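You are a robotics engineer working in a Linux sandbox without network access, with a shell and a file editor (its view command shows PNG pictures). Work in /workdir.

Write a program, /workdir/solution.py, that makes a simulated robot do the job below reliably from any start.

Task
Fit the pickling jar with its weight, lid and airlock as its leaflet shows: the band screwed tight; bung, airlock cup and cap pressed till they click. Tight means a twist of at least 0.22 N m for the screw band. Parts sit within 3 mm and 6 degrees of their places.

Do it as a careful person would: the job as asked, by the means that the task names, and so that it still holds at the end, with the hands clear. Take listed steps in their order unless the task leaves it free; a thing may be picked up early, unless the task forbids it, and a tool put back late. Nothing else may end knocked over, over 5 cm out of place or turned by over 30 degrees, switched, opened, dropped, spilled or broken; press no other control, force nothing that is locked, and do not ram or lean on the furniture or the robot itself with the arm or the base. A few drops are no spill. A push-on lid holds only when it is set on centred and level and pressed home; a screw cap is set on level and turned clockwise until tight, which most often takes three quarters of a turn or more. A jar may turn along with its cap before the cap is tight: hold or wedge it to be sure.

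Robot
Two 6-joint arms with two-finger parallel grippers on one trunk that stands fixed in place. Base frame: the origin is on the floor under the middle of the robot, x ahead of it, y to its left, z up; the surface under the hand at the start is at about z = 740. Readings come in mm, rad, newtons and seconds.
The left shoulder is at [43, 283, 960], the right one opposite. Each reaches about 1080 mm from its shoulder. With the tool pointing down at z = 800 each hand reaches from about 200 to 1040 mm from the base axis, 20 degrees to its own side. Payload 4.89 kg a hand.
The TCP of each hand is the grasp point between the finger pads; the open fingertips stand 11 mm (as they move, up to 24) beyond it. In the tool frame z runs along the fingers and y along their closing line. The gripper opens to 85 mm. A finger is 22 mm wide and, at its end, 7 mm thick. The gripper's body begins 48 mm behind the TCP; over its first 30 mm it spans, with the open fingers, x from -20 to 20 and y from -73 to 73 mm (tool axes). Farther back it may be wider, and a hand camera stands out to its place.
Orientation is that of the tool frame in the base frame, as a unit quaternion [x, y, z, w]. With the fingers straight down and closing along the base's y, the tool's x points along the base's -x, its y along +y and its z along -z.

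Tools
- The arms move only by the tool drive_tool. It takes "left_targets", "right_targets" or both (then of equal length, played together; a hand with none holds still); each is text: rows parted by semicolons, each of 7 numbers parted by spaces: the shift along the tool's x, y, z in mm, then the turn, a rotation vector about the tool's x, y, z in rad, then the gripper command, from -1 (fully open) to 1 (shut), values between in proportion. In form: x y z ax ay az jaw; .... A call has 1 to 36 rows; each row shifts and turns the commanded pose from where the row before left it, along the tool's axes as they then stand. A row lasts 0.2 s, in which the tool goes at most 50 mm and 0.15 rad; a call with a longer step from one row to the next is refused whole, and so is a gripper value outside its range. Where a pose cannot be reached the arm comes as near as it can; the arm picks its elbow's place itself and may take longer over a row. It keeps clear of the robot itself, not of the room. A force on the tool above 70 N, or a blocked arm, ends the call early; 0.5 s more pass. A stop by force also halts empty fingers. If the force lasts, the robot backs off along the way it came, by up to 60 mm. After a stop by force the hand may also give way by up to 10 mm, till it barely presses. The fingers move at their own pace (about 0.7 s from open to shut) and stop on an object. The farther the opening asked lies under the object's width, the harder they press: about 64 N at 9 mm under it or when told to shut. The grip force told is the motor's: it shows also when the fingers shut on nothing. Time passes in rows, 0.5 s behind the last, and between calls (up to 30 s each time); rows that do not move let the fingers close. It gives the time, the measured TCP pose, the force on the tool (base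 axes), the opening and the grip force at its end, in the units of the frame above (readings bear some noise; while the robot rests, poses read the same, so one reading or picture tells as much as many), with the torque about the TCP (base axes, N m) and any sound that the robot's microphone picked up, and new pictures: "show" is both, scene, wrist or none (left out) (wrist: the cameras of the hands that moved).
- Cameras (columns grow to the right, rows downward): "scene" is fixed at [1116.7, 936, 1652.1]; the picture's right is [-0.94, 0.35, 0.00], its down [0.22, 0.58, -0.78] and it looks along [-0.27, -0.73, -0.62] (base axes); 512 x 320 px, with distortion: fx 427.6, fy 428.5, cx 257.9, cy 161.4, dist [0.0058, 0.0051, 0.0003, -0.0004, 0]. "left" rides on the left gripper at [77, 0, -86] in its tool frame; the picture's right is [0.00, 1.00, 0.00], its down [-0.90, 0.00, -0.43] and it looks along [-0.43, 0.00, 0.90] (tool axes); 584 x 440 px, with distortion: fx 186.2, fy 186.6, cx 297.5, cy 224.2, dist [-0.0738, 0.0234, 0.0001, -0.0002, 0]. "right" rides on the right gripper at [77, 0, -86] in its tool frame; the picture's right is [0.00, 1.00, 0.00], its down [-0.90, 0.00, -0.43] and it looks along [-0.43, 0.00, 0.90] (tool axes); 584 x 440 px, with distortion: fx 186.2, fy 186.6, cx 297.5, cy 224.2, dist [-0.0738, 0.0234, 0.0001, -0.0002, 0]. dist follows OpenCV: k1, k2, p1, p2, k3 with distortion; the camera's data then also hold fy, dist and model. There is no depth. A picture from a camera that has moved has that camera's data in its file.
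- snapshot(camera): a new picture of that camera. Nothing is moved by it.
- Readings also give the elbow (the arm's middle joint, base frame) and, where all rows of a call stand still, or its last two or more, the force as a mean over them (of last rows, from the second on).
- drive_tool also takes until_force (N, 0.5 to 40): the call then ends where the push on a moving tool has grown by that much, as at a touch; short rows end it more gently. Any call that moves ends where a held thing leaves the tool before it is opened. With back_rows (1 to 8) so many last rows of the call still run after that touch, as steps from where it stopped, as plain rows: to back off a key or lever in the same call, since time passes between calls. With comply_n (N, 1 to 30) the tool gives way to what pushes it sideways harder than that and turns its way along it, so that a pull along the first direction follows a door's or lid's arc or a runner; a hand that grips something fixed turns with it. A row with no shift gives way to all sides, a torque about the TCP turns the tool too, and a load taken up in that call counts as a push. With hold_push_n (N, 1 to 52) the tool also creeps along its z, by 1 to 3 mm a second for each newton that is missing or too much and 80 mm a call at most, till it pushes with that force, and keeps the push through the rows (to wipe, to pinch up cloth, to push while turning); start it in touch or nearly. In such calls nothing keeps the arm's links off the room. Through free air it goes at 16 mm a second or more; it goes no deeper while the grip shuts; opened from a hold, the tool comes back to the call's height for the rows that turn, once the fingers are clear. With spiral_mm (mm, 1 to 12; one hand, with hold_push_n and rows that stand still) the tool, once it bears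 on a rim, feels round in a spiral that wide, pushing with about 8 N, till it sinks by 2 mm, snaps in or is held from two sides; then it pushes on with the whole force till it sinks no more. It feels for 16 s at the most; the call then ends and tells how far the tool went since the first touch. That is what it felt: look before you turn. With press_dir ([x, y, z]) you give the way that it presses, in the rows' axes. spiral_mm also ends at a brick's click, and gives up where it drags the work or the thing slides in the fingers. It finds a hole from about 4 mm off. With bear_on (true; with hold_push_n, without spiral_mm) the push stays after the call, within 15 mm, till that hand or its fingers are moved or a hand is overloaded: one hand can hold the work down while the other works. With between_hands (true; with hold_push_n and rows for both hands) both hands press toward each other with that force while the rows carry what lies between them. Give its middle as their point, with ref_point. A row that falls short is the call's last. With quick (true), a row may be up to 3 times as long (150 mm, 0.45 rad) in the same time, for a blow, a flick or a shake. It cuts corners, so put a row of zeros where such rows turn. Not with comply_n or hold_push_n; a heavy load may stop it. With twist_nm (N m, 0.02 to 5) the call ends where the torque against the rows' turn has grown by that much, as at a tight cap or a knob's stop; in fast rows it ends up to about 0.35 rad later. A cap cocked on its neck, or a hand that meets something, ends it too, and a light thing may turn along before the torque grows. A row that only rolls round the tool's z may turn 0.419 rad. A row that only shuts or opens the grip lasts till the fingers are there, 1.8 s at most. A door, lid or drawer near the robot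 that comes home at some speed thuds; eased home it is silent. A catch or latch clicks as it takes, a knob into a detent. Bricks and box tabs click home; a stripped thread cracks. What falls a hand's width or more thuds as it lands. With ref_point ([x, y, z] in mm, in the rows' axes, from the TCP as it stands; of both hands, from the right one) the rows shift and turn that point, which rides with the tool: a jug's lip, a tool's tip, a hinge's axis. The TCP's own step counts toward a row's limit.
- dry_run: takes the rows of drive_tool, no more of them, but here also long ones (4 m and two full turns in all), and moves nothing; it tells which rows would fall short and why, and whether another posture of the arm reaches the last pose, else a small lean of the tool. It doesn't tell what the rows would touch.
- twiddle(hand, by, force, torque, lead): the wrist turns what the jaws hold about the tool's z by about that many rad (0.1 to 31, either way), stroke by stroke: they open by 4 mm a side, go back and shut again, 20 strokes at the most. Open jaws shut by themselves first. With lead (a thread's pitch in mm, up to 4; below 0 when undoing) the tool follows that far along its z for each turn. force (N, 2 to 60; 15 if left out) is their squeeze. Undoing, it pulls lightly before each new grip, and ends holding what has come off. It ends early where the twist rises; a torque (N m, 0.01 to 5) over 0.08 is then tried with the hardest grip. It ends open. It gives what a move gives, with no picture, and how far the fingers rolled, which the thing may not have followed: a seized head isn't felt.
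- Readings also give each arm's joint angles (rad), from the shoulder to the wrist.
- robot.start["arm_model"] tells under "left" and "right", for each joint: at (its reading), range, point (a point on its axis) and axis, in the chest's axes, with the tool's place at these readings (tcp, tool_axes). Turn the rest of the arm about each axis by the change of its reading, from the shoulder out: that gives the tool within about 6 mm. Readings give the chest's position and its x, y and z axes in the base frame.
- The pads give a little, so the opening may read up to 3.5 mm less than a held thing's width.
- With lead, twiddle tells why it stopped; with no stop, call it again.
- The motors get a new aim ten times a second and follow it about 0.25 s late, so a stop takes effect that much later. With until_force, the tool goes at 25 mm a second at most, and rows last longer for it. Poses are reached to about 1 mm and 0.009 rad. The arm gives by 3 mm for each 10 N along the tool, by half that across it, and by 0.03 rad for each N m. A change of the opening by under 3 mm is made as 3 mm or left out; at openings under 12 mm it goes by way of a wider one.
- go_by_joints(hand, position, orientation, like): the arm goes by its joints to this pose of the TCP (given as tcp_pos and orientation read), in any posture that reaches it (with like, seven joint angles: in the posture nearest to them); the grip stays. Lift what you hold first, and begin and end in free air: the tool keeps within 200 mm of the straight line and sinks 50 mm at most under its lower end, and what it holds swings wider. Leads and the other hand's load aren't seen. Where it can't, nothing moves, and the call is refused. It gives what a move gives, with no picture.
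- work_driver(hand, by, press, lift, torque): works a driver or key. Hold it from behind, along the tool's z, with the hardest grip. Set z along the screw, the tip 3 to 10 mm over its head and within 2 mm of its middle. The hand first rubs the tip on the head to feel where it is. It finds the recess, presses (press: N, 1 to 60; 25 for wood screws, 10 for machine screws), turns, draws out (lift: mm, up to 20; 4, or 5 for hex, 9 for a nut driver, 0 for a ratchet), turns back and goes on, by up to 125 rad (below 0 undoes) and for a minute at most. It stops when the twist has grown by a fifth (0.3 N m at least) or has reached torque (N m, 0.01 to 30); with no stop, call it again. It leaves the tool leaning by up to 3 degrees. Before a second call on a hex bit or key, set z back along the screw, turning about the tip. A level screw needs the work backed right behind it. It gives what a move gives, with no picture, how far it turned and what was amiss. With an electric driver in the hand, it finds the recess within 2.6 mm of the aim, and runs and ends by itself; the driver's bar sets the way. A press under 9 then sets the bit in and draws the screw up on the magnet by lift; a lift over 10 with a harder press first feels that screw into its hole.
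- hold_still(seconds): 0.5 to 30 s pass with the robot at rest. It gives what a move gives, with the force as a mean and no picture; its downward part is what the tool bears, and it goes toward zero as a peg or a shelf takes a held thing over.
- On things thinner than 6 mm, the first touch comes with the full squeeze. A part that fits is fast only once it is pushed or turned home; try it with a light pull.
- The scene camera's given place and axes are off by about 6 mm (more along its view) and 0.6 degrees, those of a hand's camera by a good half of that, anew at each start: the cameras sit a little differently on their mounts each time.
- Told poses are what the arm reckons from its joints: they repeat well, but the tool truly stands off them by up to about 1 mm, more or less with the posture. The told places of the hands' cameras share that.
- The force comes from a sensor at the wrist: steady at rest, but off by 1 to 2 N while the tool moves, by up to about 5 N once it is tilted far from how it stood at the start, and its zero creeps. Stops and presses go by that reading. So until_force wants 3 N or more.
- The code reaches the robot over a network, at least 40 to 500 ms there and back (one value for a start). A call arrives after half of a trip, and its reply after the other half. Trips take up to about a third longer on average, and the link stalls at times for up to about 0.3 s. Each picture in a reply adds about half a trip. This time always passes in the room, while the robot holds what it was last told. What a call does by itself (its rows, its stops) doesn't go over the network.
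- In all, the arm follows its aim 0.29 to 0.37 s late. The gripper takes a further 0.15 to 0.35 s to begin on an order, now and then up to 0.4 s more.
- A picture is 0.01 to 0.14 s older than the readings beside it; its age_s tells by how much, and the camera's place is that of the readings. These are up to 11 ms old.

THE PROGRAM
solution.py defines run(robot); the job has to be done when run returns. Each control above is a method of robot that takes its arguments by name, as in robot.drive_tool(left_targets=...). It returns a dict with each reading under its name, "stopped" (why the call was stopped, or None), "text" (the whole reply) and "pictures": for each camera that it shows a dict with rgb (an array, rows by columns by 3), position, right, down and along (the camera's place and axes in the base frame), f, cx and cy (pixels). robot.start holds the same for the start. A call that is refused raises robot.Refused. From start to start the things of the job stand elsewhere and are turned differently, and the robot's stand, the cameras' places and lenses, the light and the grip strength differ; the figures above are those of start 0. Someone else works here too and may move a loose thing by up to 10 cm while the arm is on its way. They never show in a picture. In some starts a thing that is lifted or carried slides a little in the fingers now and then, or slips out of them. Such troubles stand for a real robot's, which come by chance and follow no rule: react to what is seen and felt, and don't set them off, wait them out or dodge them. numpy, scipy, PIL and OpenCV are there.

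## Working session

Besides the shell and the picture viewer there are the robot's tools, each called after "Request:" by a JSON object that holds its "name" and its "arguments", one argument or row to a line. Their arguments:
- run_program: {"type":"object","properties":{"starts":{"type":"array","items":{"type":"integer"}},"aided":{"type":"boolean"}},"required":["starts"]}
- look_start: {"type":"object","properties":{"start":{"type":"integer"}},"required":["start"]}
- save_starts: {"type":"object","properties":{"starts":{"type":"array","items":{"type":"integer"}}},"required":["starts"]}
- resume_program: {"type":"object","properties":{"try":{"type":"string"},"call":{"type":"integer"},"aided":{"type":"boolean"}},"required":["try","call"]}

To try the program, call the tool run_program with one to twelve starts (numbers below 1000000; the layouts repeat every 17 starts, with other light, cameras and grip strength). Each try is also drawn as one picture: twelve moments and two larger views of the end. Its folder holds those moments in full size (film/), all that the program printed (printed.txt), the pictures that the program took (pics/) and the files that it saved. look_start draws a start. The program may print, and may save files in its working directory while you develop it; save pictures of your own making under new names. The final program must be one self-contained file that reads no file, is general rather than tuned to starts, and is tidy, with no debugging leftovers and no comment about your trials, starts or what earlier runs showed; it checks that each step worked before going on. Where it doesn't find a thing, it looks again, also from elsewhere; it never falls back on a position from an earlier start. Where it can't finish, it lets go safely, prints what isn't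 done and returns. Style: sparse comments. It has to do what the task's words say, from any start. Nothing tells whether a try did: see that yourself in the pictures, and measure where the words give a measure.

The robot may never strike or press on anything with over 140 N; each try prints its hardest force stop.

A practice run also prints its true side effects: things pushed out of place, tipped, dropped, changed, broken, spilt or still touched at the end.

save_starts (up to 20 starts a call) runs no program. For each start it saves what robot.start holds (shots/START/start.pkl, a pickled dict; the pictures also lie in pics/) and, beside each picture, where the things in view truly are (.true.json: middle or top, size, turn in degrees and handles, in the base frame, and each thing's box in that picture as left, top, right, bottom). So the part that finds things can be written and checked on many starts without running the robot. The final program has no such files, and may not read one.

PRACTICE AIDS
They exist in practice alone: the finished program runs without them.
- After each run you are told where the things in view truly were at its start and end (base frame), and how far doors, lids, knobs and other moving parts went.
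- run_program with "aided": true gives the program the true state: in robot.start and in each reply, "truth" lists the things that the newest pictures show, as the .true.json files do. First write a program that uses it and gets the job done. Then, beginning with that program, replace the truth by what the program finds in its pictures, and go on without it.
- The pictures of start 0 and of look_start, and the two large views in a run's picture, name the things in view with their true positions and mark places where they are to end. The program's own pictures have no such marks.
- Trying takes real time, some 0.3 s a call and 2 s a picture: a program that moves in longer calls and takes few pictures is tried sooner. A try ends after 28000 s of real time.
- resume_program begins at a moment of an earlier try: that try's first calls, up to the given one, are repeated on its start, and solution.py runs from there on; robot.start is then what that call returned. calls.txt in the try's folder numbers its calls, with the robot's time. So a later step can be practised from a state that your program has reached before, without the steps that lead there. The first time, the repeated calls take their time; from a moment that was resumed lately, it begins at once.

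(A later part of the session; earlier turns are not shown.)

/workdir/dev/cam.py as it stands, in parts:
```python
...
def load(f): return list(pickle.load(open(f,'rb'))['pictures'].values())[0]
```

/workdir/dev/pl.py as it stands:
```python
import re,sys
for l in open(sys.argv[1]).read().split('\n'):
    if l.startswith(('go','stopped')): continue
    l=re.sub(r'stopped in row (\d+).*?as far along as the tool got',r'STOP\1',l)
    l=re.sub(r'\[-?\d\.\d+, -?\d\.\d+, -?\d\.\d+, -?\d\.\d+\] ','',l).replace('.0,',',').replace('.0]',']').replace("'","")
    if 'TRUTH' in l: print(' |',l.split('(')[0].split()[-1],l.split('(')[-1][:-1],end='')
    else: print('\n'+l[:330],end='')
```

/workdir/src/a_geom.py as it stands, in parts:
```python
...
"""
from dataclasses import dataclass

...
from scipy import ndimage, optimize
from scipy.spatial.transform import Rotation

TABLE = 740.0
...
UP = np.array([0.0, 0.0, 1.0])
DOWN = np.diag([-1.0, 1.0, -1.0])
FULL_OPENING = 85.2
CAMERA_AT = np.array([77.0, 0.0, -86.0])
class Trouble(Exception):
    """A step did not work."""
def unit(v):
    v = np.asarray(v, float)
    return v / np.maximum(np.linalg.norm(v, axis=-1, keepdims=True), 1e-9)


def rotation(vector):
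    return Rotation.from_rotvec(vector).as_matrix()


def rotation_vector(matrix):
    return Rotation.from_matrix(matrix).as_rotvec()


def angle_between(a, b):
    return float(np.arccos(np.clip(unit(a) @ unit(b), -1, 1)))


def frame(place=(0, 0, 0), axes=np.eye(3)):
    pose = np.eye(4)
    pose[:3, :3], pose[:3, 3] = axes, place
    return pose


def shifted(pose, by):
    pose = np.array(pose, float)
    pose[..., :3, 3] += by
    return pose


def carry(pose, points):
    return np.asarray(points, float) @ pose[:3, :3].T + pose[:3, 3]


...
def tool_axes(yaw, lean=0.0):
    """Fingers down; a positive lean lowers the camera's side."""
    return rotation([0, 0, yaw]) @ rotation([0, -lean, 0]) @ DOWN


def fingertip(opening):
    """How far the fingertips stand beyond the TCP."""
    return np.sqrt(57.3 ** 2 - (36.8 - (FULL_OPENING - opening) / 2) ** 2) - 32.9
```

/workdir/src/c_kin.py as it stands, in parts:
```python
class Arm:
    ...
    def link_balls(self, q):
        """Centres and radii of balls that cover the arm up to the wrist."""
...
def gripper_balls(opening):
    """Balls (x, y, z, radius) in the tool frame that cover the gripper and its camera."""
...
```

View /workdir/v/m1.png

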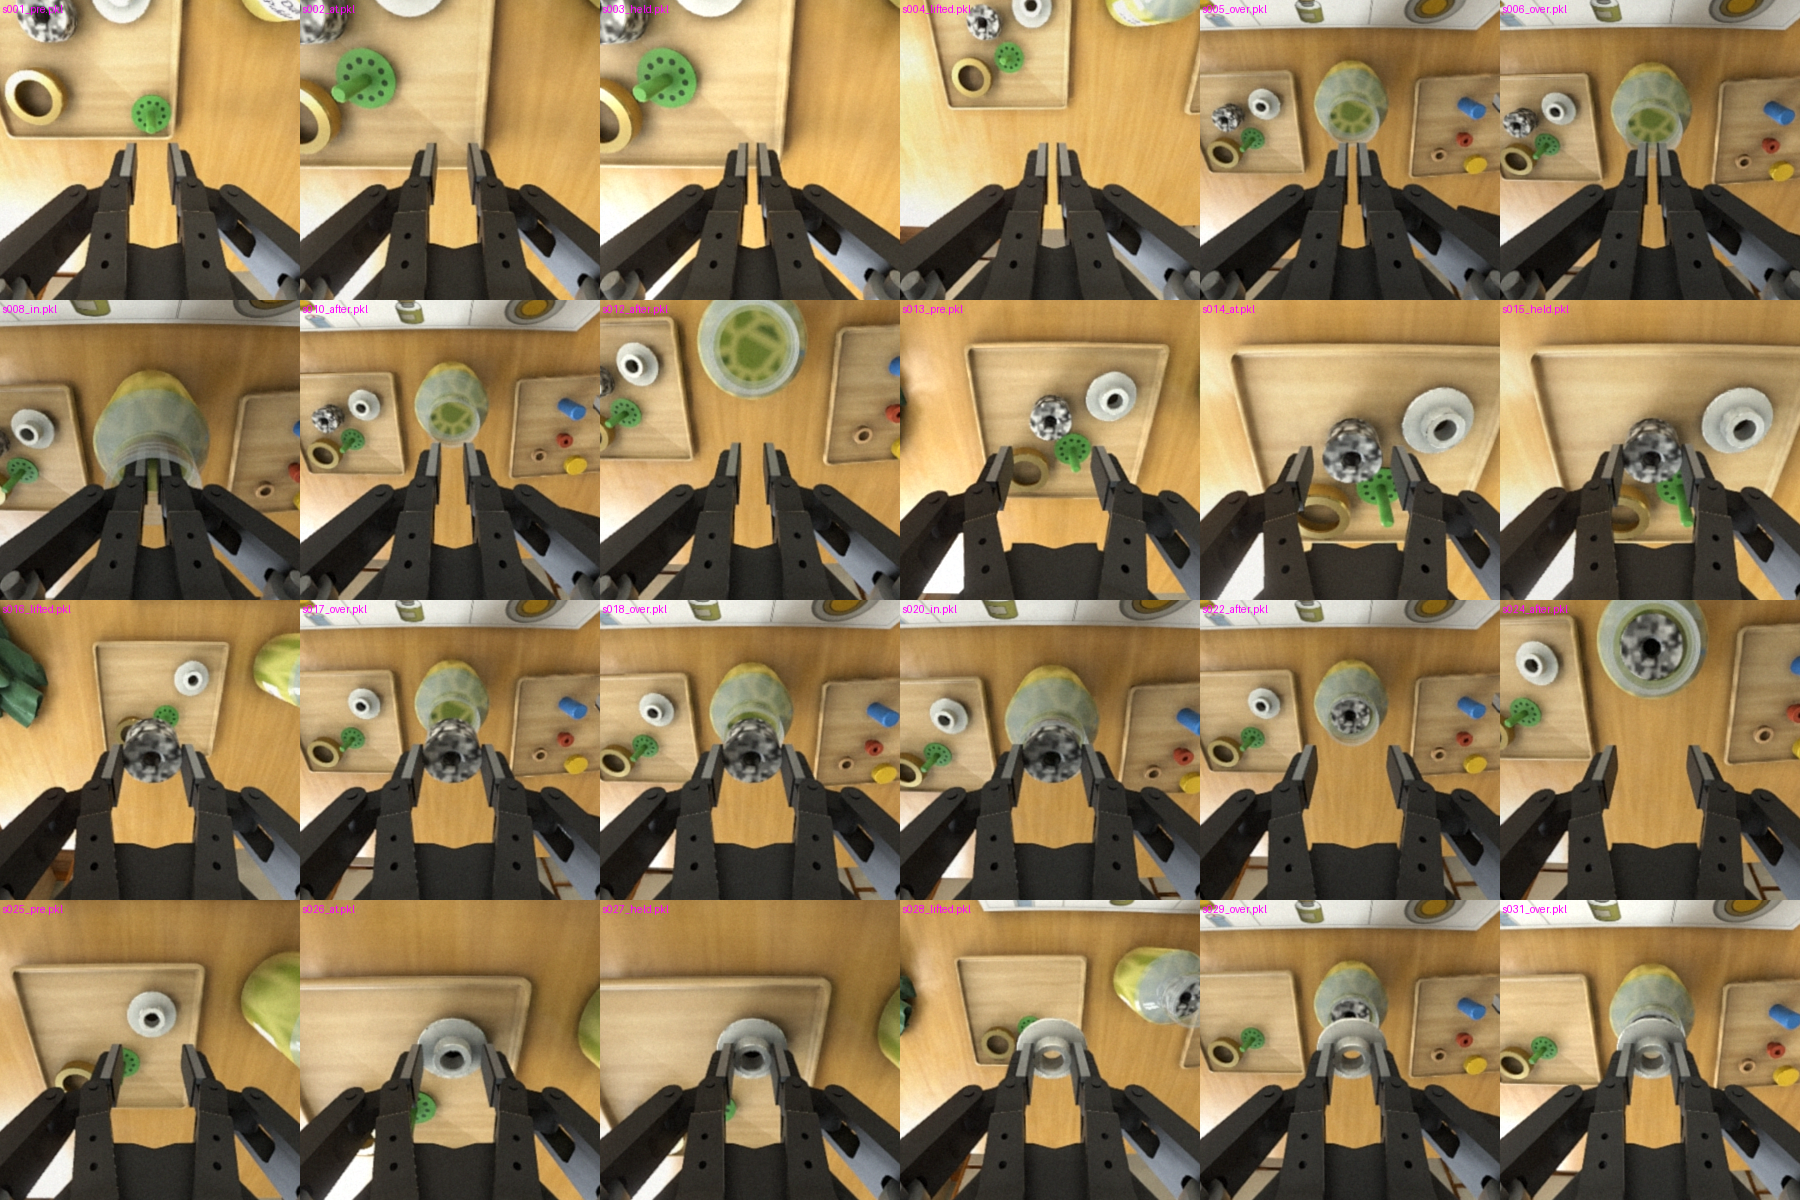

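View /workdir/v/m2.png

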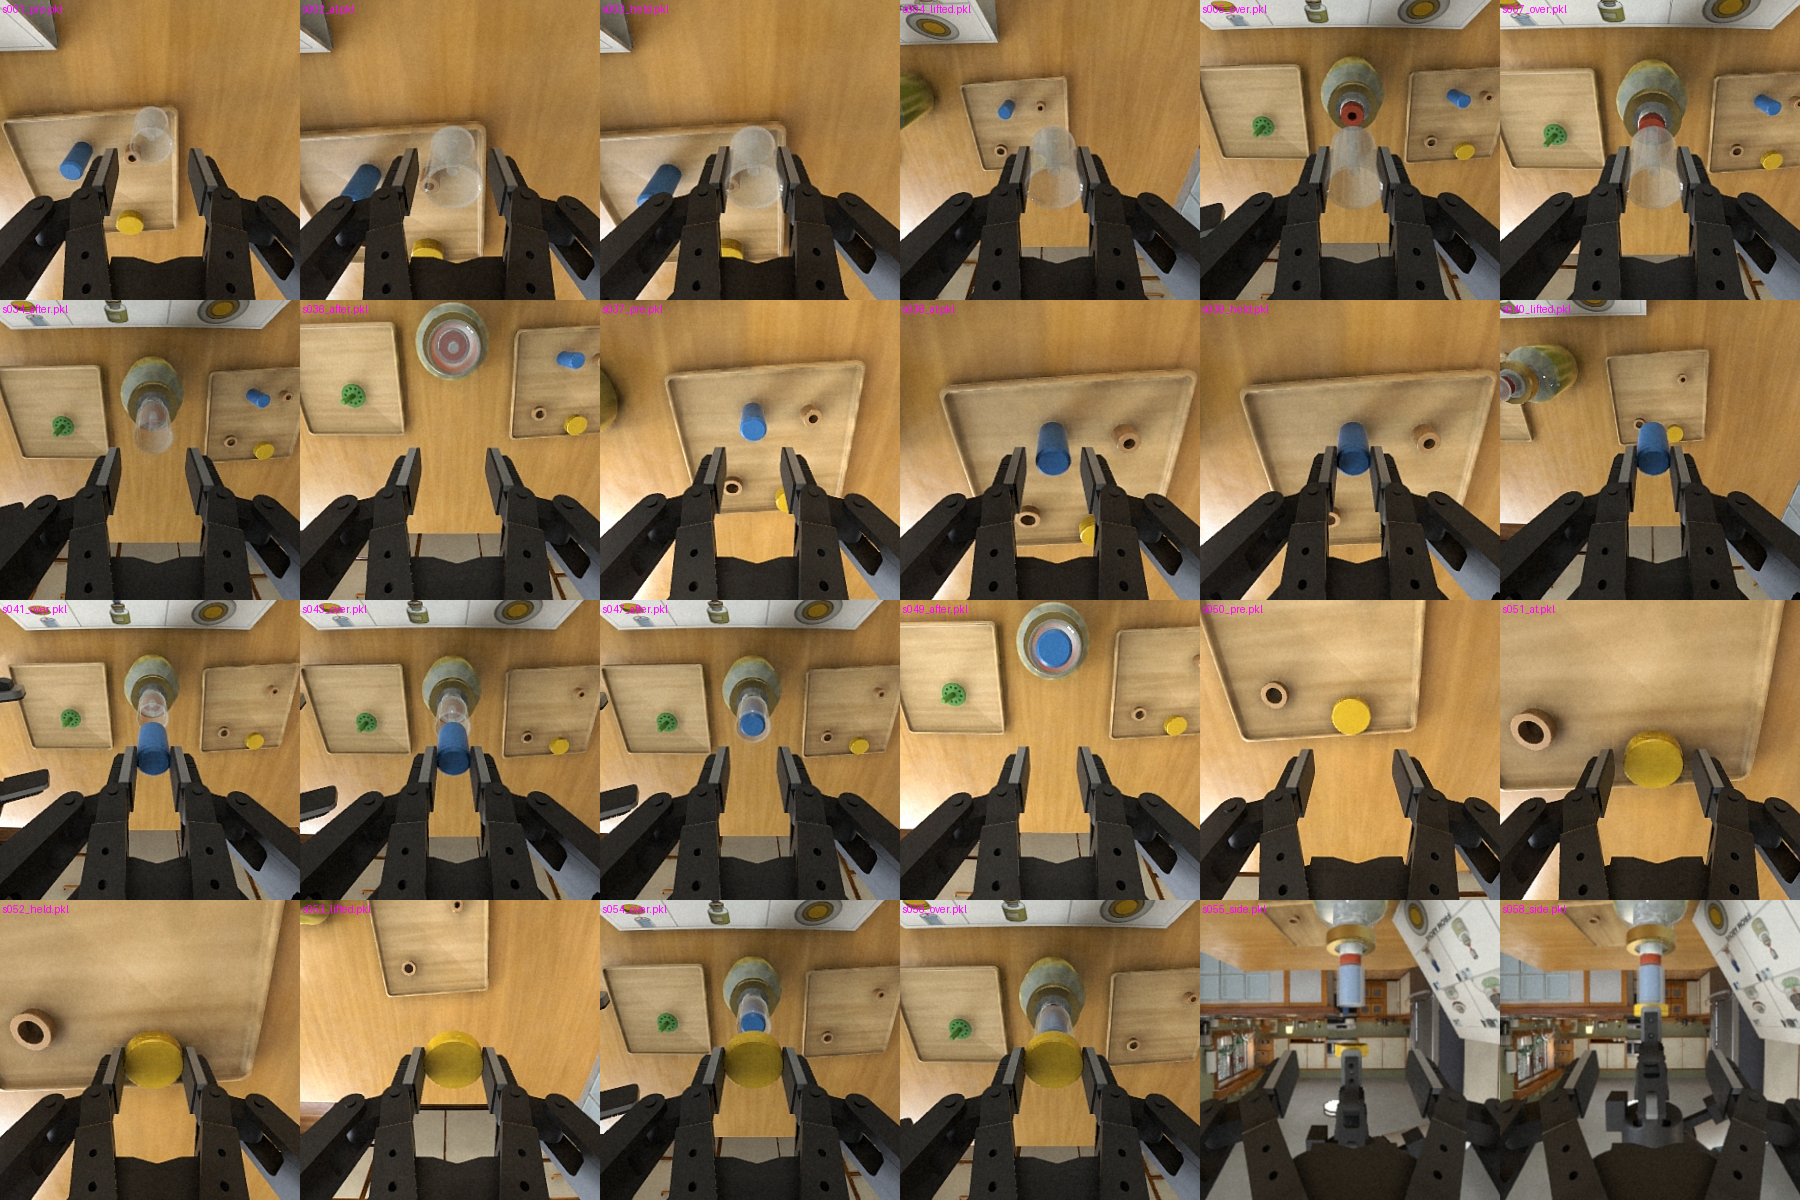

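```bash
cd /workdir && sed -n '/^def run/,$p' runs/010_start6/solution.py; sed -n '/^def press/,/^def run/p' runs/010_start6/solution.py | head -40; python3 dev/pl.py runs/010_start6/printed.txt | cut -c1-190 | sed -n 12,62p
```

```text
def run(robot):
    b=B(robot); T=b.truth; h='left'; b.jaw['left']=1
    def look(*n): b.snap('right','side'); tr(b,*n)
    look('rubber bung')
    J=np.array([651.8,-40.5,0])
    b.go(h,[J[0],J[1],1000],DOWN)
    pick(b,h,'airlock cup',34,30,hi=1000)
    b.go(h,[J[0],J[1],1000]); b.snap(h,'over');look()
    fine(b,h,np.array([J[0],J[1],967]),DOWN); b.snap(h,'over'); look('airlock cup')
    for i in range(7): down(b,h,3,1); look('airlock cup')
    for w in (29,27,25): grip(b,h,w)
    for i in range(16):
        r=down(b,h,2,1); look('airlock cup')
        if r[h+'_wrist_force'][2]>45: break
    down(b,h,-0.5*r[h+'_wrist_force'][2],10); look('airlock cup')
    grip(b,h,45); look('airlock cup')
    b.go(h,[J[0],J[1],1000]); b.snap(h,'after'); look('airlock cup','rubber bung')
    b.go(h,[J[0]+70,J[1],990],DOWN); b.snap(h,'after')
    b.go(h,[J[0]+70,J[1],1040],DOWN)
    pick(b,h,'airlock bell',24,7,hi=1040)
    b.go(h,[J[0],J[1],1040]); b.snap(h,'over');look()
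    fine(b,h,np.array([J[0],J[1],1018]),DOWN); b.snap(h,'over'); look('airlock bell')
    down(b,h,50,2,until_force=4); look('airlock bell')
    grip(b,h,33); look('airlock bell')
    b.go(h,[J[0],J[1],1020]); b.snap(h,'after'); look('airlock bell')
    b.go(h,[J[0]+70,J[1],990],DOWN); b.snap(h,'after')
    b.go(h,[J[0]+70,J[1],1020],DOWN)
    pick(b,h,'airlock cap',40,9,hi=1020)
    b.go(h,[J[0],J[1],1020]); b.snap(h,'over');look()
    fine(b,h,np.array([J[0],J[1],985]),DOWN); b.snap(h,'over'); look('airlock cap')
    down(b,h,25,1,until_force=4); look('airlock cap')
    grip(b,h,50); look('airlock cap')
    b.go(h,[J[0],J[1],1000]); b.snap(h,'after'); look('airlock cap')
    grip(b,h,-1)
    down(b,h,35,1,until_force=4); look('airlock cap')
    for i in range(14):
        r=down(b,h,2,1); look('airlock cap')
        if r[h+'_wrist_force'][2]>45: break
    down(b,h,-50,10); look('airlock cap','airlock bell','airlock cup','rubber bung'); b.snap(h,'after')
grip 25.0 227.4 [651.5, -40.8, 945.5] w 33.1 29.5 F [1.2, -0.4, 0.1] T [0.06, 0.18, -0.02] None {}
down 2 {} 228.5 [652.4, -40, 943.8] w 33.1 29.3 F [0.7, 0.7, -0.2] T [-0.11, 0.12, -0.01] None {} | cup [652, -40, 917], 0, 47, [884, 951]
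down 2 {} 229.7 [652.2, -40.3, 943.6] w 33.1 29.5 F [0.4, 1, 3.4] T [-0.1, 0.1, 0] None {} | cup [652, -40, 917], 0, 47, [884, 950]
down 2 {} 231.0 [652.3, -40.4, 943.6] w 33.1 30.1 F [0, 0.6, 7.5] T [0.01, 0.11, -0.01] None {} | cup [652, -40, 917], 0, 47, [884, 950]
down 2 {} 232.2 [652.6, -40.5, 943.5] w 33.1 28.8 F [-0.3, 1.3, 11.2] T [-0.04, 0.14, -0.01] None {} | cup [652, -41, 917], 0, 47, [884, 950]
down 2 {} 233.5 [652.4, -40.3, 943.5] w 33.1 29.4 F [0.8, 0.3, 14.8] T [-0.08, 0.14, -0.01] None {} | cup [652, -40, 917], 0, 47, [884, 950]
down 2 {} 234.7 [652.6, -40.5, 943.4] w 33.1 30.0 F [-1.4, 2, 18.6] T [-0.02, 0.23, -0.01] None {} | cup [652, -41, 917], 0, 47, [884, 950]
down 2 {} 235.9 [652.5, -40.4, 943.4] w 33.1 29.5 F [-0.1, 0.9, 20.9] T [-0.06, 0.21, 0] None {} | cup [652, -40, 917], 0, 47, [884, 950]
down 2 {} 237.2 [652.5, -40.4, 943.3] w 33.1 29.6 F [-1.1, 1, 24.2] T [-0.05, 0.14, -0.01] None {} | cup [652, -40, 917], 0, 47, [884, 950]
down 2 {} 238.4 [652.5, -40.5, 943.2] w 33.1 29.9 F [-1.2, 1.1, 27.7] T [-0.01, 0.23, 0] None {} | cup [652, -41, 917], 0, 47, [884, 950]
down 2 {} 239.7 [652.6, -40.6, 943.1] w 33.1 29.2 F [-1.8, 2, 31.9] T [-0.08, 0.25, -0.01] None {} | cup [653, -41, 917], 0, 47, [884, 950]
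down 2 {} 241.0 [653, -40.9, 942.5] w 33.1 29.8 F [-2, 2.3, 34.3] T [-0.03, 0.19, 0] None {} | cup [653, -41, 917], 1, 47, [883, 950]
down 2 {} 242.2 [653.4, -40.5, 934.7] w 32.9 29.6 F [-1.2, 0.9, 25.3] T [0, 0.11, 0.02] None {heard: snap} | cup [653, -41, 916], 0, 45, [883, 949]
down 2 {} 243.5 [653.4, -40.7, 934.7] w 32.9 29.5 F [-1, 2.7, 27.5] T [0.05, 0.14, 0] None {} | cup [653, -41, 916], 0, 45, [883, 949]
down 2 {} 244.7 [653.4, -40.8, 934.6] w 32.9 29.1 F [-1.7, 3.2, 31.6] T [0.1, 0.15, 0] None {} | cup [653, -41, 916], 0, 45, [883, 949]
down 2 {} 246.1 [653.1, -40.9, 929.1] w 32.9 29.4 F [0.1, -0.9, 24.5] T [0, 0.05, -0.02] None {} | cup [653, -41, 916], 0, 45, [883, 949]
down 2 {} 247.4 [653.1, -41.1, 929.1] w 32.9 28.9 F [-0.3, 2.5, 27.2] T [0.01, 0.13, -0.03] None {} | cup [653, -41, 916], 0, 45, [883, 949]
down -13.6 {} 248.6 [653, -40.7, 929.3] w 32.9 29.2 F [1.1, -0.5, 2.6] T [-0.11, -0.04, -0.03] None {} | cup [652, -41, 916], 0, 45, [883, 949]
grip 45.0 250.1 [652.2, -39.9, 927.2] w 44.9 0.1 F [0.4, 0.4, 0.3] T [-0.07, 0.07, -0.02] None {} | cup [652, -40, 916], 0, 45, [883, 949] | cup [652, -40, 916], 0, 45, [883, 949] | bung [65
grip 21.0 264.4 [672.8, 151.9, 804.6] w 24.0 19.2 F [0.3, 0, -0.8] T [-0.01, 0.07, -0.02] None {} | bell [673, 152, 1002], 0, -53, [981, 1022] | bell [652, -40, 980], 0, -53, [959, 1001]
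down 50 {until_force: 4} 276.4 [651.4, -40.5, 973.3] w 24.0 19.1 F [0.7, 0.2, 1.1] T [-0.05, 0.12, -0.01] STOP25 {} | bell [652, -40, 935], 0, -53, [915, 956]
grip 33.0 278.3 [651.4, -40.6, 973.3] w 33.1 0.1 F [0.5, 0.2, -0.1] T [-0.05, 0.09, -0.01] None {} | bell [652, -40, 925], 0, -56, [904, 945] | bell [652, -40, 925], 0, -56, [904, 945]
grip 37.0 289.2 [796, 204.3, 772.1] w 40.0 18.8 F [0.3, -0.1, -0.1] T [-0.01, 0.08, -0.01] None {} | cap [796, 204, 1001], 0, 17, [994, 1007] | cap [652, -41, 966], 0, 17, [960, 973]
down 25 {until_force: 4} 299.6 [651.8, -40.9, 973.9] w 40.0 18.9 F [1.1, -0.1, -0.6] T [0.01, 0.17, -0.04] STOP15 {} | cap [652, -41, 954], 0, 17, [948, 961]
grip 50.0 301.1 [651.7, -40.9, 974.1] w 49.9 0.1 F [1, -0.1, -0.1] T [0.02, 0.16, -0.04] None {} | cap [652, -40, 949], 0, 17, [942, 955] | cap [652, -40, 949], 0, 17, [942, 955]
grip -1.0 304.2 [652.4, -40.6, 999.6] w 0.0 40.8 F [0.2, 0.1, -0.9] T [-0.03, 0.02, -0.04] None {}
down 35 {until_force: 4} 309.6 [652.4, -40.6, 979.6] w 0.0 40.9 F [0, -0.1, 1.1] T [-0.01, 0.01, -0.01] STOP24 {} | cap [652, -40, 949], 0, 17, [942, 955]
down 2 {} 310.9 [652.5, -40.7, 979.5] w 0.0 40.7 F [-0.3, 0.2, 3.9] T [-0.03, 0.03, -0.01] None {} | cap [652, -40, 949], 0, 17, [942, 955]
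down 2 {} 312.1 [652.2, -40.5, 979.4] w 0.0 40.9 F [-0.1, -0.1, 7.8] T [-0.03, 0.04, -0.01] None {} | cap [652, -40, 949], 0, 17, [942, 955]
down 2 {} 313.4 [652.6, -40.8, 979.3] w 0.0 41.2 F [-0.9, 0.7, 11.4] T [-0.05, 0.01, -0.01] None {} | cap [652, -40, 949], 0, 17, [942, 955]
down 2 {} 314.6 [652.4, -40.7, 979.2] w 0.0 41.1 F [0.1, -0.2, 15.4] T [-0.03, 0.06, -0.01] None {} | cap [652, -40, 949], 0, 17, [942, 955]
down 2 {} 315.9 [652.3, -40.6, 979.1] w 0.0 40.7 F [0.2, 0, 19] T [-0.09, 0.05, -0.01] None {} | cap [652, -40, 949], 0, 17, [942, 955]
down 2 {} 317.1 [652.1, -41, 978.1] w 0.0 41.2 F [-1, -0.1, 21.2] T [-0.02, 0.15, -0.01] None {heard: snap} | cap [652, -40, 948], 0, 17, [941, 954]
down 2 {} 318.4 [652.3, -40.9, 978] w 0.0 41.4 F [-1.5, 0.6, 24.7] T [-0.06, 0.26, -0.01] None {} | cap [652, -40, 948], 0, 17, [941, 954]
down 2 {} 319.6 [652.1, -41.1, 978] w 0.0 40.7 F [-1.1, 1.1, 27] T [-0.09, 0.16, -0.01] None {} | cap [652, -41, 948], 0, 17, [941, 954]
down 2 {} 320.8 [652, -41, 978] w 0.0 40.5 F [-1, 0.6, 30.4] T [-0.05, 0.21, -0.01] None {} | cap [652, -40, 948], 0, 17, [941, 954]
down 2 {} 322.1 [652.3, -40.9, 977.9] w 0.0 40.9 F [-1.8, 0.4, 34.4] T [-0.13, 0.31, -0.01] None {} | cap [652, -40, 947], 0, 17, [941, 954]
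down 2 {} 323.3 [652.2, -41.1, 977.9] w 0.0 41.2 F [-2.2, 1.4, 38.3] T [-0.09, 0.23, -0.01] None {} | cap [652, -41, 947], 0, 17, [941, 954]
down 2 {} 324.6 [652.5, -41, 977.8] w 0.0 40.8 F [-3, 0.7, 41.7] T [-0.06, 0.32, -0.01] None {} | cap [652, -41, 947], 0, 17, [941, 954]
down 2 {} 325.8 [652.4, -41.2, 977.8] w 0.0 41.3 F [-2.4, 2.5, 45.8] T [-0.06, 0.36, -0.01] None {} | cap [652, -41, 947], 0, 17, [941, 954]
down -50 {} 327.7 [651.9, -40.6, 1003.5] w 0.0 41.3 F [0.4, 0.4, -0.2] T [-0.08, 0.05, -0.03] None {} | cap [652, -40, 948], 0, 17, [941, 954] | bell [652, -40, 925], 0, -56, [904, 945] | cu
```

```bash
cd /workdir && python3 - <<'E'
import pickle,json
d=pickle.load(open('runs/010_start6/s002_at.pkl','rb'))
p=list(d['pictures'].values())[0]
print({k:v for k,v in p.items() if k!='rgb'})
print(d['truth'][:3])
s=pickle.load(open('shots/0/start.pkl','rb'))
print([k for k in s])
print(s['arm_model']['left']['range'])
E
cat runs/010_start6/calls.txt | sed -n 225,240p | cut -c1-200; ls runs/010_start6/pics | head -5; du -sh runs; df -h /workdir | tail -1
```

```text
{'position': array([550.9, 234.5, 891.3]), 'right': array([ 6.0e-04,  1.0e+00, -3.5e-03]), 'down': array([0.9029, 0.001 , 0.4297]), 'along': array([ 0.4297, -0.0034, -0.9029]), 'f': 186.2, 'cx': 297.5, 'cy': 224.2, 'fy': 186.6, 'dist': array([-0.0738,  0.0234,  0.0001, -0.0002,  0.    ]), 'model': 'radial', 'age_s': 0.044}
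[{'name': 'pickling jar', 'centre': [652.0, -40.0, 807.0], 'size': [90.0, 90.0, 135.0], 'yaw': 58.0, 'tilt': 0, 'foot_top_z': [740.0, 875.0]}, {'name': 'pickle follower', 'centre': [740.0, -220.0, 766.0], 'size': [44.0, 44.0, 41.0], 'yaw': 9.0, 'tilt': 0, 'foot_top_z': [746.0, 787.0]}, {'name': 'stone weight', 'centre': [652.0, -41.0, 845.0], 'size': [42.0, 42.0, 26.0], 'yaw': 84.0, 'tilt': 0, 'foot_top_z': [832.0, 858.0]}]
['stopped', 'text', 'time_s', 'left_tcp_pos', 'left_orientation', 'left_wrist_force', 'left_torque', 'left_grip_width', 'left_grip_force', 'left_joint angles', 'left_elbow', 'right_tcp_pos', 'right_orientation', 'right_wrist_force', 'right_torque', 'right_grip_width', 'right_grip_force', 'right_joint angles', 'right_elbow', 'chest position', 'chest axes', 'pictures', 'arm_model']
[[-2.96706, 2.96706], [-1.65806, 1.95477], [0.0, 0.0], [0.03491, 2.86234], [-1.15192, 4.76475], [-2.96706, 2.96706], [-3.05433, 3.05433]]
225 204.5 s drive_tool
226 204.6 s snapshot
227 205.5 s drive_tool
228 206.5 s drive_tool
229 206.5 s snapshot
230 208.1 s drive_tool
231 208.2 s snapshot
232 209.9 s drive_tool
233 210.0 s snapshot
234 212.2 s drive_tool
235 212.3 s snapshot
236 212.4 s snapshot
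237 213.4 s drive_tool
238 213.4 s snapshot
239 213.5 s snapshot
240 214.9 s drive_tool
253_right.json
253_right.png
254_right.json
254_right.png
258_left.json
404M	runs
/dev/vda        252G  1.8G   80G   3% /
```

```bash
cd /workdir && grep -h -o "^stopped.*" runs/*/printed.txt | sed 's/[0-9.]\+/N/g' | sort | uniq -c; grep -h -o "{'heard.*" runs/*/printed.txt | sort | uniq -c; grep -h "STOP\|stopped" runs/*/printed.txt | tail -3 | cut -c1-400; python3 - <<'E'
import json,glob
for s in range(17):
    T={}
    for f in glob.glob(f'/workdir/shots/{s}/pics/*.true.json'):
        d=json.load(open(f))
        d=d if isinstance(d,list) else d.get('things',d)
        for t in d: T[t['name']]=t
    print(s,' '.join('%s:%s'%(n.split()[-1][:4],','.join('%d'%v for v in T[n]['centre'])) for n in ['pickling jar','pickle follower','stone weight','pickling lid','screw band','rubber bung','airlock cup','airlock bell','airlock cap','pickling leaflet','green t-shirt'] if n in T), 'cup',T['airlock cup']['yaw'],T['airlock cup']['tilt'], T['airlock cup']['size'])
print(T['airlock cup'],T['green t-shirt'],T['pickling leaflet'])
E
```

```text
      9 stopped stopped in row N (left hand): the force on the tool changed by as much as was asked; the commanded pose now lies on the row's line, as far along as the tool got
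      2 stopped stopped in row N (left hand): the held thing left the tool; the commanded pose is now the measured one
      3 stopped stopped in row N (right hand): the force on the tool changed by as much as was asked; the commanded pose now lies on the row's line, as far along as the tool got
      1 stopped stopped in row N (right hand): the torque grew by the amount asked; the commanded pose is now the measured one
      4 {'heard': 'snap'}
      1 {'heard': 'thud'}
down 25 {'until_force': 4} 299.6 [651.8, -40.9, 973.9] [0.0, 1.0, 0.001, 0.002] w 40.0 18.9 F [1.1, -0.1, -0.6] T [0.01, 0.17, -0.04] stopped in row 15 (left hand): the force on the tool changed by as much as was asked; the commanded pose now lies on the row's line, as far along as the tool got {}
stopped stopped in row 24 (left hand): the force on the tool changed by as much as was asked; the commanded pose now lies on the row's line, as far along as the tool got
down 35 {'until_force': 4} 309.6 [652.4, -40.6, 979.6] [0.0, 1.0, 0.001, 0.002] w 0.0 40.9 F [0.0, -0.1, 1.1] T [-0.01, 0.01, -0.01] stopped in row 24 (left hand): the force on the tool changed by as much as was asked; the commanded pose now lies on the row's line, as far along as the tool got {}
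0 jar:833,-32,807 foll:839,-184,766 weig:732,-358,753 lid:757,-179,756 band:867,-277,754 bung:905,110,756 cup:745,214,763 bell:828,128,766 cap:991,229,746 leaf:585,43,873 t-sh:741,-512,772 cup -10.0 90 [34.0, 34.0, 66.0]
1 jar:682,-64,807 foll:788,-213,766 weig:677,-352,759 lid:673,-233,756 band:767,-327,754 bung:706,97,756 cup:715,183,763 bell:641,76,766 cap:869,173,746 leaf:475,-79,873 t-sh:641,-562,772 cup 57.0 90 [34.0, 34.0, 66.0]
2 jar:606,-75,807 foll:693,-214,766 weig:685,-428,753 lid:623,-233,756 band:717,-327,754 bung:658,87,756 cup:635,179,763 bell:592,115,766 cap:754,250,746 leaf:414,-51,873 t-sh:591,-562,772 cup -1.0 90 [34.0, 34.0, 66.0]
3 jar:726,82,807 foll:767,-83,766 weig:680,-275,753 lid:673,-83,756 band:767,-177,754 bung:715,235,756 cup:592,481,757 bell:766,262,766 cap:775,342,752 leaf:483,10,873 t-sh:641,-412,772 cup -77.0 90 [34.0, 34.0, 66.0]
4 jar:747,-3,807 foll:881,-123,766 weig:791,-254,759 lid:773,-133,756 band:867,-227,754 bung:784,217,756 cup:966,166,757 bell:828,263,766 cap:923,360,746 leaf:576,19,873 cup -6.0 90 [34.0, 34.0, 66.0]
5 jar:619,-12,807 foll:739,-166,766 weig:633,-373,753 lid:637,-181,756 band:717,-277,754 bung:689,118,756 cup:621,203,779 bell:644,132,766 cap:749,318,746 leaf:407,-111,873 t-sh:591,-512,772 cup 0.0 0 [34.0, 34.0, 66.0]
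6 jar:651,-41,807 foll:789,-157,766 weig:693,-246,759 lid:673,-183,756 band:767,-277,754 bung:735,160,756 cup:628,234,779 bell:674,152,766 cap:796,204,752 leaf:464,-67,873 cup 48.0 0 [34.0, 34.0, 66.0]
7 jar:824,8,807 foll:867,-133,766 weig:722,-333,753 lid:773,-133,756 band:797,-216,754 bung:928,199,750 cup:861,185,779 bell:754,253,766 cap:1080,251,746 leaf:576,-61,873 cup -1.0 0 [34.0, 34.0, 66.0]
8 jar:731,8,807 foll:817,-133,766 weig:742,-207,759 lid:723,-133,756 band:750,-322,748 bung:812,111,751 cup:706,206,763 bell:783,294,766 cap:805,383,746 leaf:524,5,873 cup -20.0 90 [34.0, 34.0, 66.0]
9 jar:830,107,807 foll:867,-83,766 weig:774,-271,753 lid:773,-83,756 band:800,-168,754 bung:907,252,756 cup:679,240,757 bell:841,227,766 cap:865,429,746 leaf:570,159,873 t-sh:741,-412,772 cup -179.0 90 [34.0, 34.0, 66.0]
10 jar:762,-29,807 foll:798,-183,766 weig:733,-292,759 lid:723,-183,756 band:817,-277,754 bung:690,220,756 cup:895,166,757 bell:738,182,766 cap:810,203,752 leaf:534,17,873 cup -4.0 90 [34.0, 34.0, 66.0]
11 jar:740,-27,807 foll:817,-183,766 weig:762,-274,759 lid:723,-183,756 band:704,-362,748 bung:813,155,756 cup:697,118,763 bell:659,278,760 cap:947,215,746 leaf:534,-131,873 t-sh:691,-512,772 cup -88.0 90 [34.0, 34.0, 66.0]
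12 jar:707,-44,807 foll:817,-183,766 weig:741,-249,759 lid:723,-183,756 band:817,-277,754 bung:841,93,756 cup:640,61,757 bell:705,193,766 cap:861,309,746 leaf:511,-66,873 cup -152.0 90 [34.0, 34.0, 66.0]
13 jar:742,-3,807 foll:794,-109,766 weig:662,-313,753 lid:723,-133,756 band:817,-227,754 bung:726,235,756 cup:700,287,763 bell:733,188,766 cap:824,373,746 leaf:513,24,873 cup 118.0 90 [34.0, 34.0, 66.0]
14 jar:841,-21,807 foll:867,-181,766 weig:755,-304,759 lid:773,-184,756 band:866,-255,754 bung:856,91,756 cup:812,244,763 bell:751,172,766 cap:1011,192,746 leaf:566,-3,873 cup 1.0 90 [34.0, 34.0, 66.0]
15 jar:684,64,807 foll:767,-83,766 weig:629,-275,753 lid:673,-83,756 band:658,-179,754 bung:767,223,756 cup:682,288,763 bell:699,236,766 cap:759,286,752 leaf:486,88,873 t-sh:641,-412,772 cup -153.0 90 [34.0, 34.0, 66.0]
16 jar:715,-100,807 foll:767,-233,766 weig:656,-294,759 lid:673,-233,756 band:767,-327,754 bung:793,31,756 cup:639,72,763 bell:707,104,766 cap:826,254,746 leaf:479,-75,873 cup -36.0 90 [34.0, 34.0, 66.0]Traceback (most recent call last):
  File "<stdin>", line 9, in <module>
KeyError: 'green t-shirt'
```

Request:
{"name": "save_starts", "arguments": {
  "starts": [17,18,19,29,41,53]
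}}

```text
shots/17: start.pkl, pics/000_scene.true.json, pics/000_right.true.json, pics/000_left.true.json
shots/18: start.pkl, pics/000_scene.true.json, pics/000_right.true.json, pics/000_left.true.json
shots/19: start.pkl, pics/000_scene.true.json, pics/000_right.true.json, pics/000_left.true.json
shots/29: start.pkl, pics/000_scene.true.json, pics/000_right.true.json, pics/000_left.true.json
shots/41: start.pkl, pics/000_scene.true.json, pics/000_right.true.json, pics/000_left.true.json
shots/53: start.pkl, pics/000_scene.true.json, pics/000_right.true.json, pics/000_left.true.json
```

```bash
cd /workdir && cat > dev/lay.py <<'E'
import json,glob,sys
for s in map(int,sys.argv[1:]):
    T={}
    for f in glob.glob(f'/workdir/shots/{s}/pics/*.true.json'):
        d=json.load(open(f))
        d=d if isinstance(d,list) else d.get('things',d)
        for t in d: T[t['name']]=t
    print(s,' '.join('%s:%s'%(n.split()[-1][:4],','.join('%d'%v for v in T[n]['centre'])) for n in ['pickling jar','pickle follower','stone weight','pickling lid','screw band','rubber bung','airlock cup','airlock bell','airlock cap','pickling leaflet','green t-shirt'] if n in T), 'cup',T['airlock cup']['yaw'],T['airlock cup']['tilt'])
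print(T['airlock cup'],T.get('green t-shirt'),T['pickling leaflet'],T['airlock tray'])
E
python3 dev/lay.py 17 18 19 29 53 41
```

```text
17 jar:833,-32,807 foll:839,-184,766 weig:732,-358,753 lid:757,-179,756 band:867,-277,754 bung:905,110,756 cup:745,214,763 bell:828,128,766 cap:991,229,746 leaf:585,43,873 cup -10.0 90
18 jar:682,-64,807 foll:788,-213,766 weig:677,-352,759 lid:673,-233,756 band:767,-327,754 bung:706,97,756 cup:715,183,763 bell:641,76,766 cap:869,173,746 leaf:475,-79,873 cup 57.0 90
19 jar:606,-75,807 foll:693,-214,766 weig:685,-428,753 lid:623,-233,756 band:717,-327,754 bung:658,87,756 cup:635,179,763 bell:592,115,766 cap:754,250,746 t-sh:591,-562,772 cup -1.0 90
29 jar:707,-44,807 foll:817,-183,766 weig:741,-249,759 lid:723,-183,756 band:817,-277,754 bung:841,93,756 cup:640,61,757 bell:705,193,766 cap:861,309,746 leaf:511,-66,873 cup -152.0 90
53 jar:606,-75,807 foll:693,-214,766 weig:685,-428,753 lid:623,-233,756 band:717,-327,754 bung:658,87,756 cup:635,179,763 bell:592,115,766 cap:754,250,746 leaf:414,-51,873 t-sh:591,-562,772 cup -1.0 90
41 jar:824,8,807 foll:867,-133,766 weig:722,-333,753 lid:773,-133,756 band:797,-216,754 bung:928,199,750 cup:861,185,779 bell:754,253,766 cap:1080,251,746 leaf:576,-61,873 cup -1.0 0
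{'name': 'airlock cup', 'centre': [861.0, 185.0, 779.0], 'size': [34.0, 34.0, 66.0], 'yaw': -1.0, 'tilt': 0, 'foot_top_z': [746.0, 812.0], 'box': [235, 266, 252, 287]} None {'name': 'pickling leaflet', 'centre': [576.0, -61.0, 873.0], 'size': [420.0, 193.0, 265.0], 'yaw': 84.0, 'tilt': 0, 'foot_top_z': [740.0, 1005.0], 'box': [-148, 82, 225, 214]} {'name': 'airlock tray', 'centre': [814.0, 230.0, 751.0], 'size': [200.0, 200.0, 23.0], 'yaw': 90.0, 'tilt': 0, 'foot_top_z': [740.0, 763.0], 'box': [220, 220, 297, 282]}
```

```bash
cd /workdir && cat > src/b_parts.py <<'E'
@dataclass(eq=False)
class Part:
    """A round thing, whose pose has its origin at the foot and its z along the axis."""

    name: str
    outline: list  # half a section, anticlockwise, as (radius, height)
    seat: float = TABLE  # height of the foot when fitted
    entry: float = TABLE  # height of the foot where it first meets the part below
    entered: float = TABLE  # a foot lower than this has found its way in
    grip_radius: float = 0
    grip_depth: float = 0
    clear: bool = False
    pose: np.ndarray = None

    BORDER = 30

    def __post_init__(self):
        self.outline = np.array(self.outline, float)
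        self.radius, self.height = self.outline.max(0)
        solid = np.zeros((int(4 * (self.height + 2 * self.BORDER)) + 1, int(4 * (self.radius + self.BORDER)) + 1), np.uint8)
        cv2.fillPoly(solid, [np.round(4 * (self.outline + [0, self.BORDER])).astype(np.int32)], 1)
        self.field = (ndimage.distance_transform_edt(1 - solid) - ndimage.distance_transform_edt(solid)) / 4

    @property
    def top(self):
        return carry(self.pose, [0, 0, self.height])

    @property
    def middle(self):
        return carry(self.pose, [0, 0, self.height / 2])

    @property
    def tilt(self):
        return angle_between(self.pose[:3, 2], UP)

    def distance(self, points):
        """Signed distance to the surface from points in the part's own frame."""
        r, z = np.hypot(points[..., 0], points[..., 1]), points[..., 2]
        near_r, near_z = np.minimum(r, self.radius + self.BORDER), np.clip(z, -self.BORDER, self.height + self.BORDER)
        near = self.field[(4 * (near_z + self.BORDER)).astype(int), (4 * near_r).astype(int)]
        return near + np.hypot(r - near_r, z - near_z)

    def skin(self, count=12):
        """Points on the rims of the outline, in the part's own frame."""
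        turn = np.linspace(0, 2 * np.pi, count, endpoint=False)
        r, z = self.outline[:, :1], self.outline[:, 1:]
        return np.stack([r * np.cos(turn), r * np.sin(turn), z + 0 * turn], -1).reshape(-1, 3)

    def hold(self, lean):
        """The part's pose in the tool frame when the fingers lean so far from its axis."""
        inset = min(self.grip_depth / 2, 8)
        pad = [np.clip(9 * np.sin(lean), -6, 6), 0, fingertip(2 * self.grip_radius) - inset]
        axes = tool_axes(0, lean)
        return np.linalg.inv(frame(UP * (self.height - self.grip_depth + inset) - axes @ pad, axes))


def make_parts():
    """The jar, then its parts in the leaflet's order."""
    return [
        Part("jar", [(0, 0), (45, 0), (45, 95), (26, 113), (26, 135), (23, 135), (23, 113), (42, 92), (0, 92)], clear=True),
        Part("follower", [(0, 0), (22, 0), (22, 3), (4, 3), (4, 41), (0, 41)], 832, 875, 837, 4, 11),
        Part("weight", [(6, 0), (21, 0), (21, 26), (6, 26)], 835, 875, 866, 21, 9),
        Part("lid", [(8.3, 0), (22, 0), (22, 6), (26.5, 6), (26.5, 9), (13.5, 9), (13.5, 21), (8.3, 21)],
             869, 875, 872, 13.5, 9),
        Part("band", [(27, 0), (29.5, 0), (29.5, 16), (20, 16), (20, 14), (27, 14)], 864, 878, 872, 29.5, 11),
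        Part("bung", [(4, 0), (7.5, 0), (8.5, 10), (12.5, 10), (12.5, 21), (4, 21)], 880, 890, 888.5, 12.5, 9),
        Part("cup", [(0, 0), (3.7, 0), (3.7, 18), (17, 18), (17, 66), (15.5, 66), (15.5, 20), (0, 20)],
             883, 901, 893, 17, 26, clear=True),
        Part("bell", [(10.5, 0), (12, 0), (12, 41), (0, 41), (0, 39), (10.5, 39)], 904, 949, 925, 12, 9),
        Part("cap", [(17.5, 0), (20, 0), (20, 13), (0, 13), (0, 11), (17.5, 11)], 941, 949, 945, 20, 9),
    ]


class Table:
    """What stands on the table, as far as it has been seen."""

    LEAFLET = np.array([(96.5, 0), (-37, 265), (-96.5, 0)])
    LEAFLET_WIDTH = 420

    def __init__(self):
        self.parts = make_parts()
        self.leaflet = None
        self.heaps = np.zeros((0, 3))

    def leaflet_distance(self, points):
        local = carry(np.linalg.inv(self.leaflet), points)
        front, top, back = self.LEAFLET
        faces = [(local[..., ::2] - a) @ unit([(b - a)[1], (a - b)[0]]) for a, b in ((front, top), (top, back))]
        beside = np.maximum(abs(local[..., 1]) - self.LEAFLET_WIDTH / 2, 0)
        return np.hypot(beside, np.maximum(np.max(faces + [local[..., 2] - top[1]], 0), 0))

    def distance(self, points, ignore=()):
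        """How far each point is from the nearest thing."""
        distance = np.minimum(points[..., 2] - TABLE, self.leaflet_distance(points) - 8)
        for part in self.parts:
            if part.pose is not None and part not in ignore:
                distance = np.minimum(distance, part.distance(carry(np.linalg.inv(part.pose), points)))
        if len(self.heaps):
            distance = np.minimum(distance, cKDTree(self.heaps).query(points, distance_upper_bound=80)[0])
        return distance
E
cat > src/f_hand.py <<'E'
class Slipped(Trouble):
    """The held part has left the fingers."""


class Hand:
    """One arm with its gripper and camera."""

    MARGIN = 18

    def __init__(self, job, side):
        self.job, self.side = job, side
        self.sign = 1 if side == "left" else -1
        self.arm = Arm(side, job.reading["arm_model"][side], job.reading["chest position"])
        self.opening = FULL_OPENING
        self.load = self.hold = self.other = None
        self.mount = np.eye(4)

    def read(self, name):
        return np.array(self.job.reading[f"{self.side}_{name}"], float)

    @property
    def pose(self):
        return frame(self.read("tcp_pos"), Rotation.from_quat(self.read("orientation")).as_matrix())

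    @property
    def joints(self):
        return np.delete(self.read("joint angles"), 2)

    def send(self, rows, **options):
        """Plays the rows and tells whether they were stopped."""
        jaw = np.clip(1 - (self.opening + 0.5) / 43, -1, 1)
        for first in range(0, len(rows), 36):
            text = ";".join(" ".join(f"{v:.5f}" for v in (*row, jaw)) for row in rows[first:first + 36])
            reply = self.job.reading = self.job.robot.drive_tool(**{f"{self.side}_targets": text}, **options)
            self.job.heard += str(reply.get("heard", ""))
            if self.load and "held thing" in (reply["stopped"] or ""):
                raise Slipped(f"the {self.load.name} left the fingers")
            if reply["stopped"]:
                return True
        return False

    def follow(self, poses, pace=40, **options):
        """Goes through the poses in straight lines, at most pace mm a row."""
        rows, here = [], self.pose
        for pose in poses:
            shift, turn = pose[:3, 3] - here[:3, 3], rotation_vector(here[:3, :3].T @ pose[:3, :3])
            count = int(max(np.linalg.norm(shift) / pace, np.linalg.norm(turn) / 0.145)) + 1
            rows += [(*(shift / count @ here[:3, :3] @ rotation(turn * i / count)), *(turn / count)) for i in range(count)]
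            here = pose
        return self.send(rows, **options)

    def move(self, *poses, pace=40):
        stopped = self.follow(poses, pace)
        if stopped or np.linalg.norm(self.pose[:3, 3] - poses[-1][:3, 3]) > 12:
            raise Trouble(f"the {self.side} arm was held up")

    def shift(self, by, pace=40, **options):
        return self.follow([shifted(self.pose, by)], pace, **options)

    def settle(self, pose, pace=40):
        """Goes to the pose and trims what is left of the error."""
        for _ in range(4):
            self.move(pose, pace=pace)
            if np.linalg.norm((self.pose - pose)[:2, 3]) < 0.4:
                break

    def set_opening(self, opening):
        self.opening = min(opening, FULL_OPENING)
        self.send([np.zeros(6)])

    def room(self, poses, opening=None, load=None, hold=None, ignore=()):
        """The clearance of hand and arm at each pose; below 0 where they hit something or can't reach."""
        q, reachable = self.arm.joints(poses)
        balls = gripper_balls(self.opening if opening is None else opening)
        if load:
            balls = np.vstack([balls, np.pad(carry(hold, load.skin()), ((0, 0), (0, 1)))])
        centres = np.einsum("...ij,nj->...ni", poses[..., :3, :3], balls[:, :3]) + poses[..., None, :3, 3]
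        links, link_radii = self.arm.link_balls(q)
        centres, radii = np.concatenate([centres, links], -2), np.concatenate([balls[:, 3], link_radii + 6])
        distance = self.job.table.distance(centres, (*ignore, load, self.load))
        distance = np.minimum(distance, self.other.distance(centres))
        return np.where(reachable, (distance - radii).min(-1), -100)

    def distance(self, points):
        """How far each point is from this arm, with a wide berth."""
        body = carry(self.pose, [(0, 0, z) for z in range(-270, 1, 45)] + [CAMERA_AT])
        return cKDTree(np.vstack([self.arm.link_balls(self.joints)[0], body])).query(points, distance_upper_bound=200)[0] - 85

    def waypoints(self, pose):
        """Reachable joint angles at and over a pose."""
        inward = unit((self.arm.base - pose[:3, 3]) * [1, 1, 0])
        shifts = [np.zeros(3), -40 * pose[:3, 2], -90 * pose[:3, 2] + 40 * UP]
        shifts += [up * UP + back * inward for up in (35, 80, 140, 210, 290) for back in (0, up / 2)]
        q, reachable = self.arm.joints(np.array([shifted(pose, s) for s in shifts]))
        return [q[0]] + list(q[1:][reachable[1:]])

    def route(self, goal):
        """The shortest clear way to the goal over a few waypoints, as poses."""
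        first, last = self.waypoints(self.pose), self.waypoints(goal)
        high = self.arm.joints(np.array([frame((x, self.sign * 280, 1130), DOWN) for x in (600, 780)]))[0]
        nodes = np.array(first + last + list(high))
        places = self.arm.poses(nodes)[:, :3, 3]
        a, b = 0, len(first)
        ends = self.room(np.array([self.pose, goal]), load=self.load, hold=self.hold)

        def length(i, j):
            return max(np.linalg.norm(places[i] - places[j]), 260 * abs(nodes[i] - nodes[j]).max())

        def stretch(i, j, step):
            return self.arm.poses(np.linspace(nodes[i], nodes[j], int(length(i, j) / step) + 2))

        @cache
        def clear(i, j):
            poses = stretch(i, j, 12)
            wanted = [min(end, 8) - 2 + 0.15 * np.linalg.norm(poses[:, :3, 3] - places[k], axis=1) for end, k in zip(ends, (a, b))]
            return (self.room(poses, load=self.load, hold=self.hold) >= np.minimum(np.min(wanted, 0), self.MARGIN)).all()

        ways = [list(dict.fromkeys([a, i, *via, j, b])) for i in range(b) for j in range(b, b + len(last))
                for via in ([], [len(nodes) - 2], [len(nodes) - 1])]
        for way in sorted(ways, key=lambda way: sum(length(*pair) + 5 for pair in pairwise(way))):
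            if ends[1] > -50 and all(clear(*pair) for pair in pairwise(way)):
                return [pose for pair in pairwise(way) for pose in stretch(*pair, 33)[1:]]
        raise Trouble(f"no clear way for the {self.side} arm")

    def travel(self, goal):
        self.move(*self.route(goal), pace=48)

    def park(self):
        rest = frame((520, self.sign * 520, 1090), DOWN)
        if np.linalg.norm(self.pose - rest) > 10:
            self.travel(rest)
E
sed -i 's/^from dataclasses import dataclass/from dataclasses import dataclass\nfrom functools import cache\nfrom itertools import pairwise/; s/^from scipy.spatial.transform import Rotation/from scipy.spatial import cKDTree\nfrom scipy.spatial.transform import Rotation/' src/a_geom.py; head -20 src/a_geom.py
```

```text
"""Fits the pickling jar: follower, weight, lid, band, bung, airlock cup, bell and cap.

Lengths are in mm and angles in rad; places are in the base frame unless a name says otherwise.
"""
from dataclasses import dataclass
from functools import cache
from itertools import pairwise

import cv2
import numpy as np
from scipy import ndimage, optimize
from scipy.spatial import cKDTree
from scipy.spatial.transform import Rotation

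TABLE = 740.0
TRAY_FLOOR = TABLE + 6
UP = np.array([0.0, 0.0, 1.0])
DOWN = np.diag([-1.0, 1.0, -1.0])
FULL_OPENING = 85.2
CAMERA_AT = np.array([77.0, 0.0, -86.0])
```

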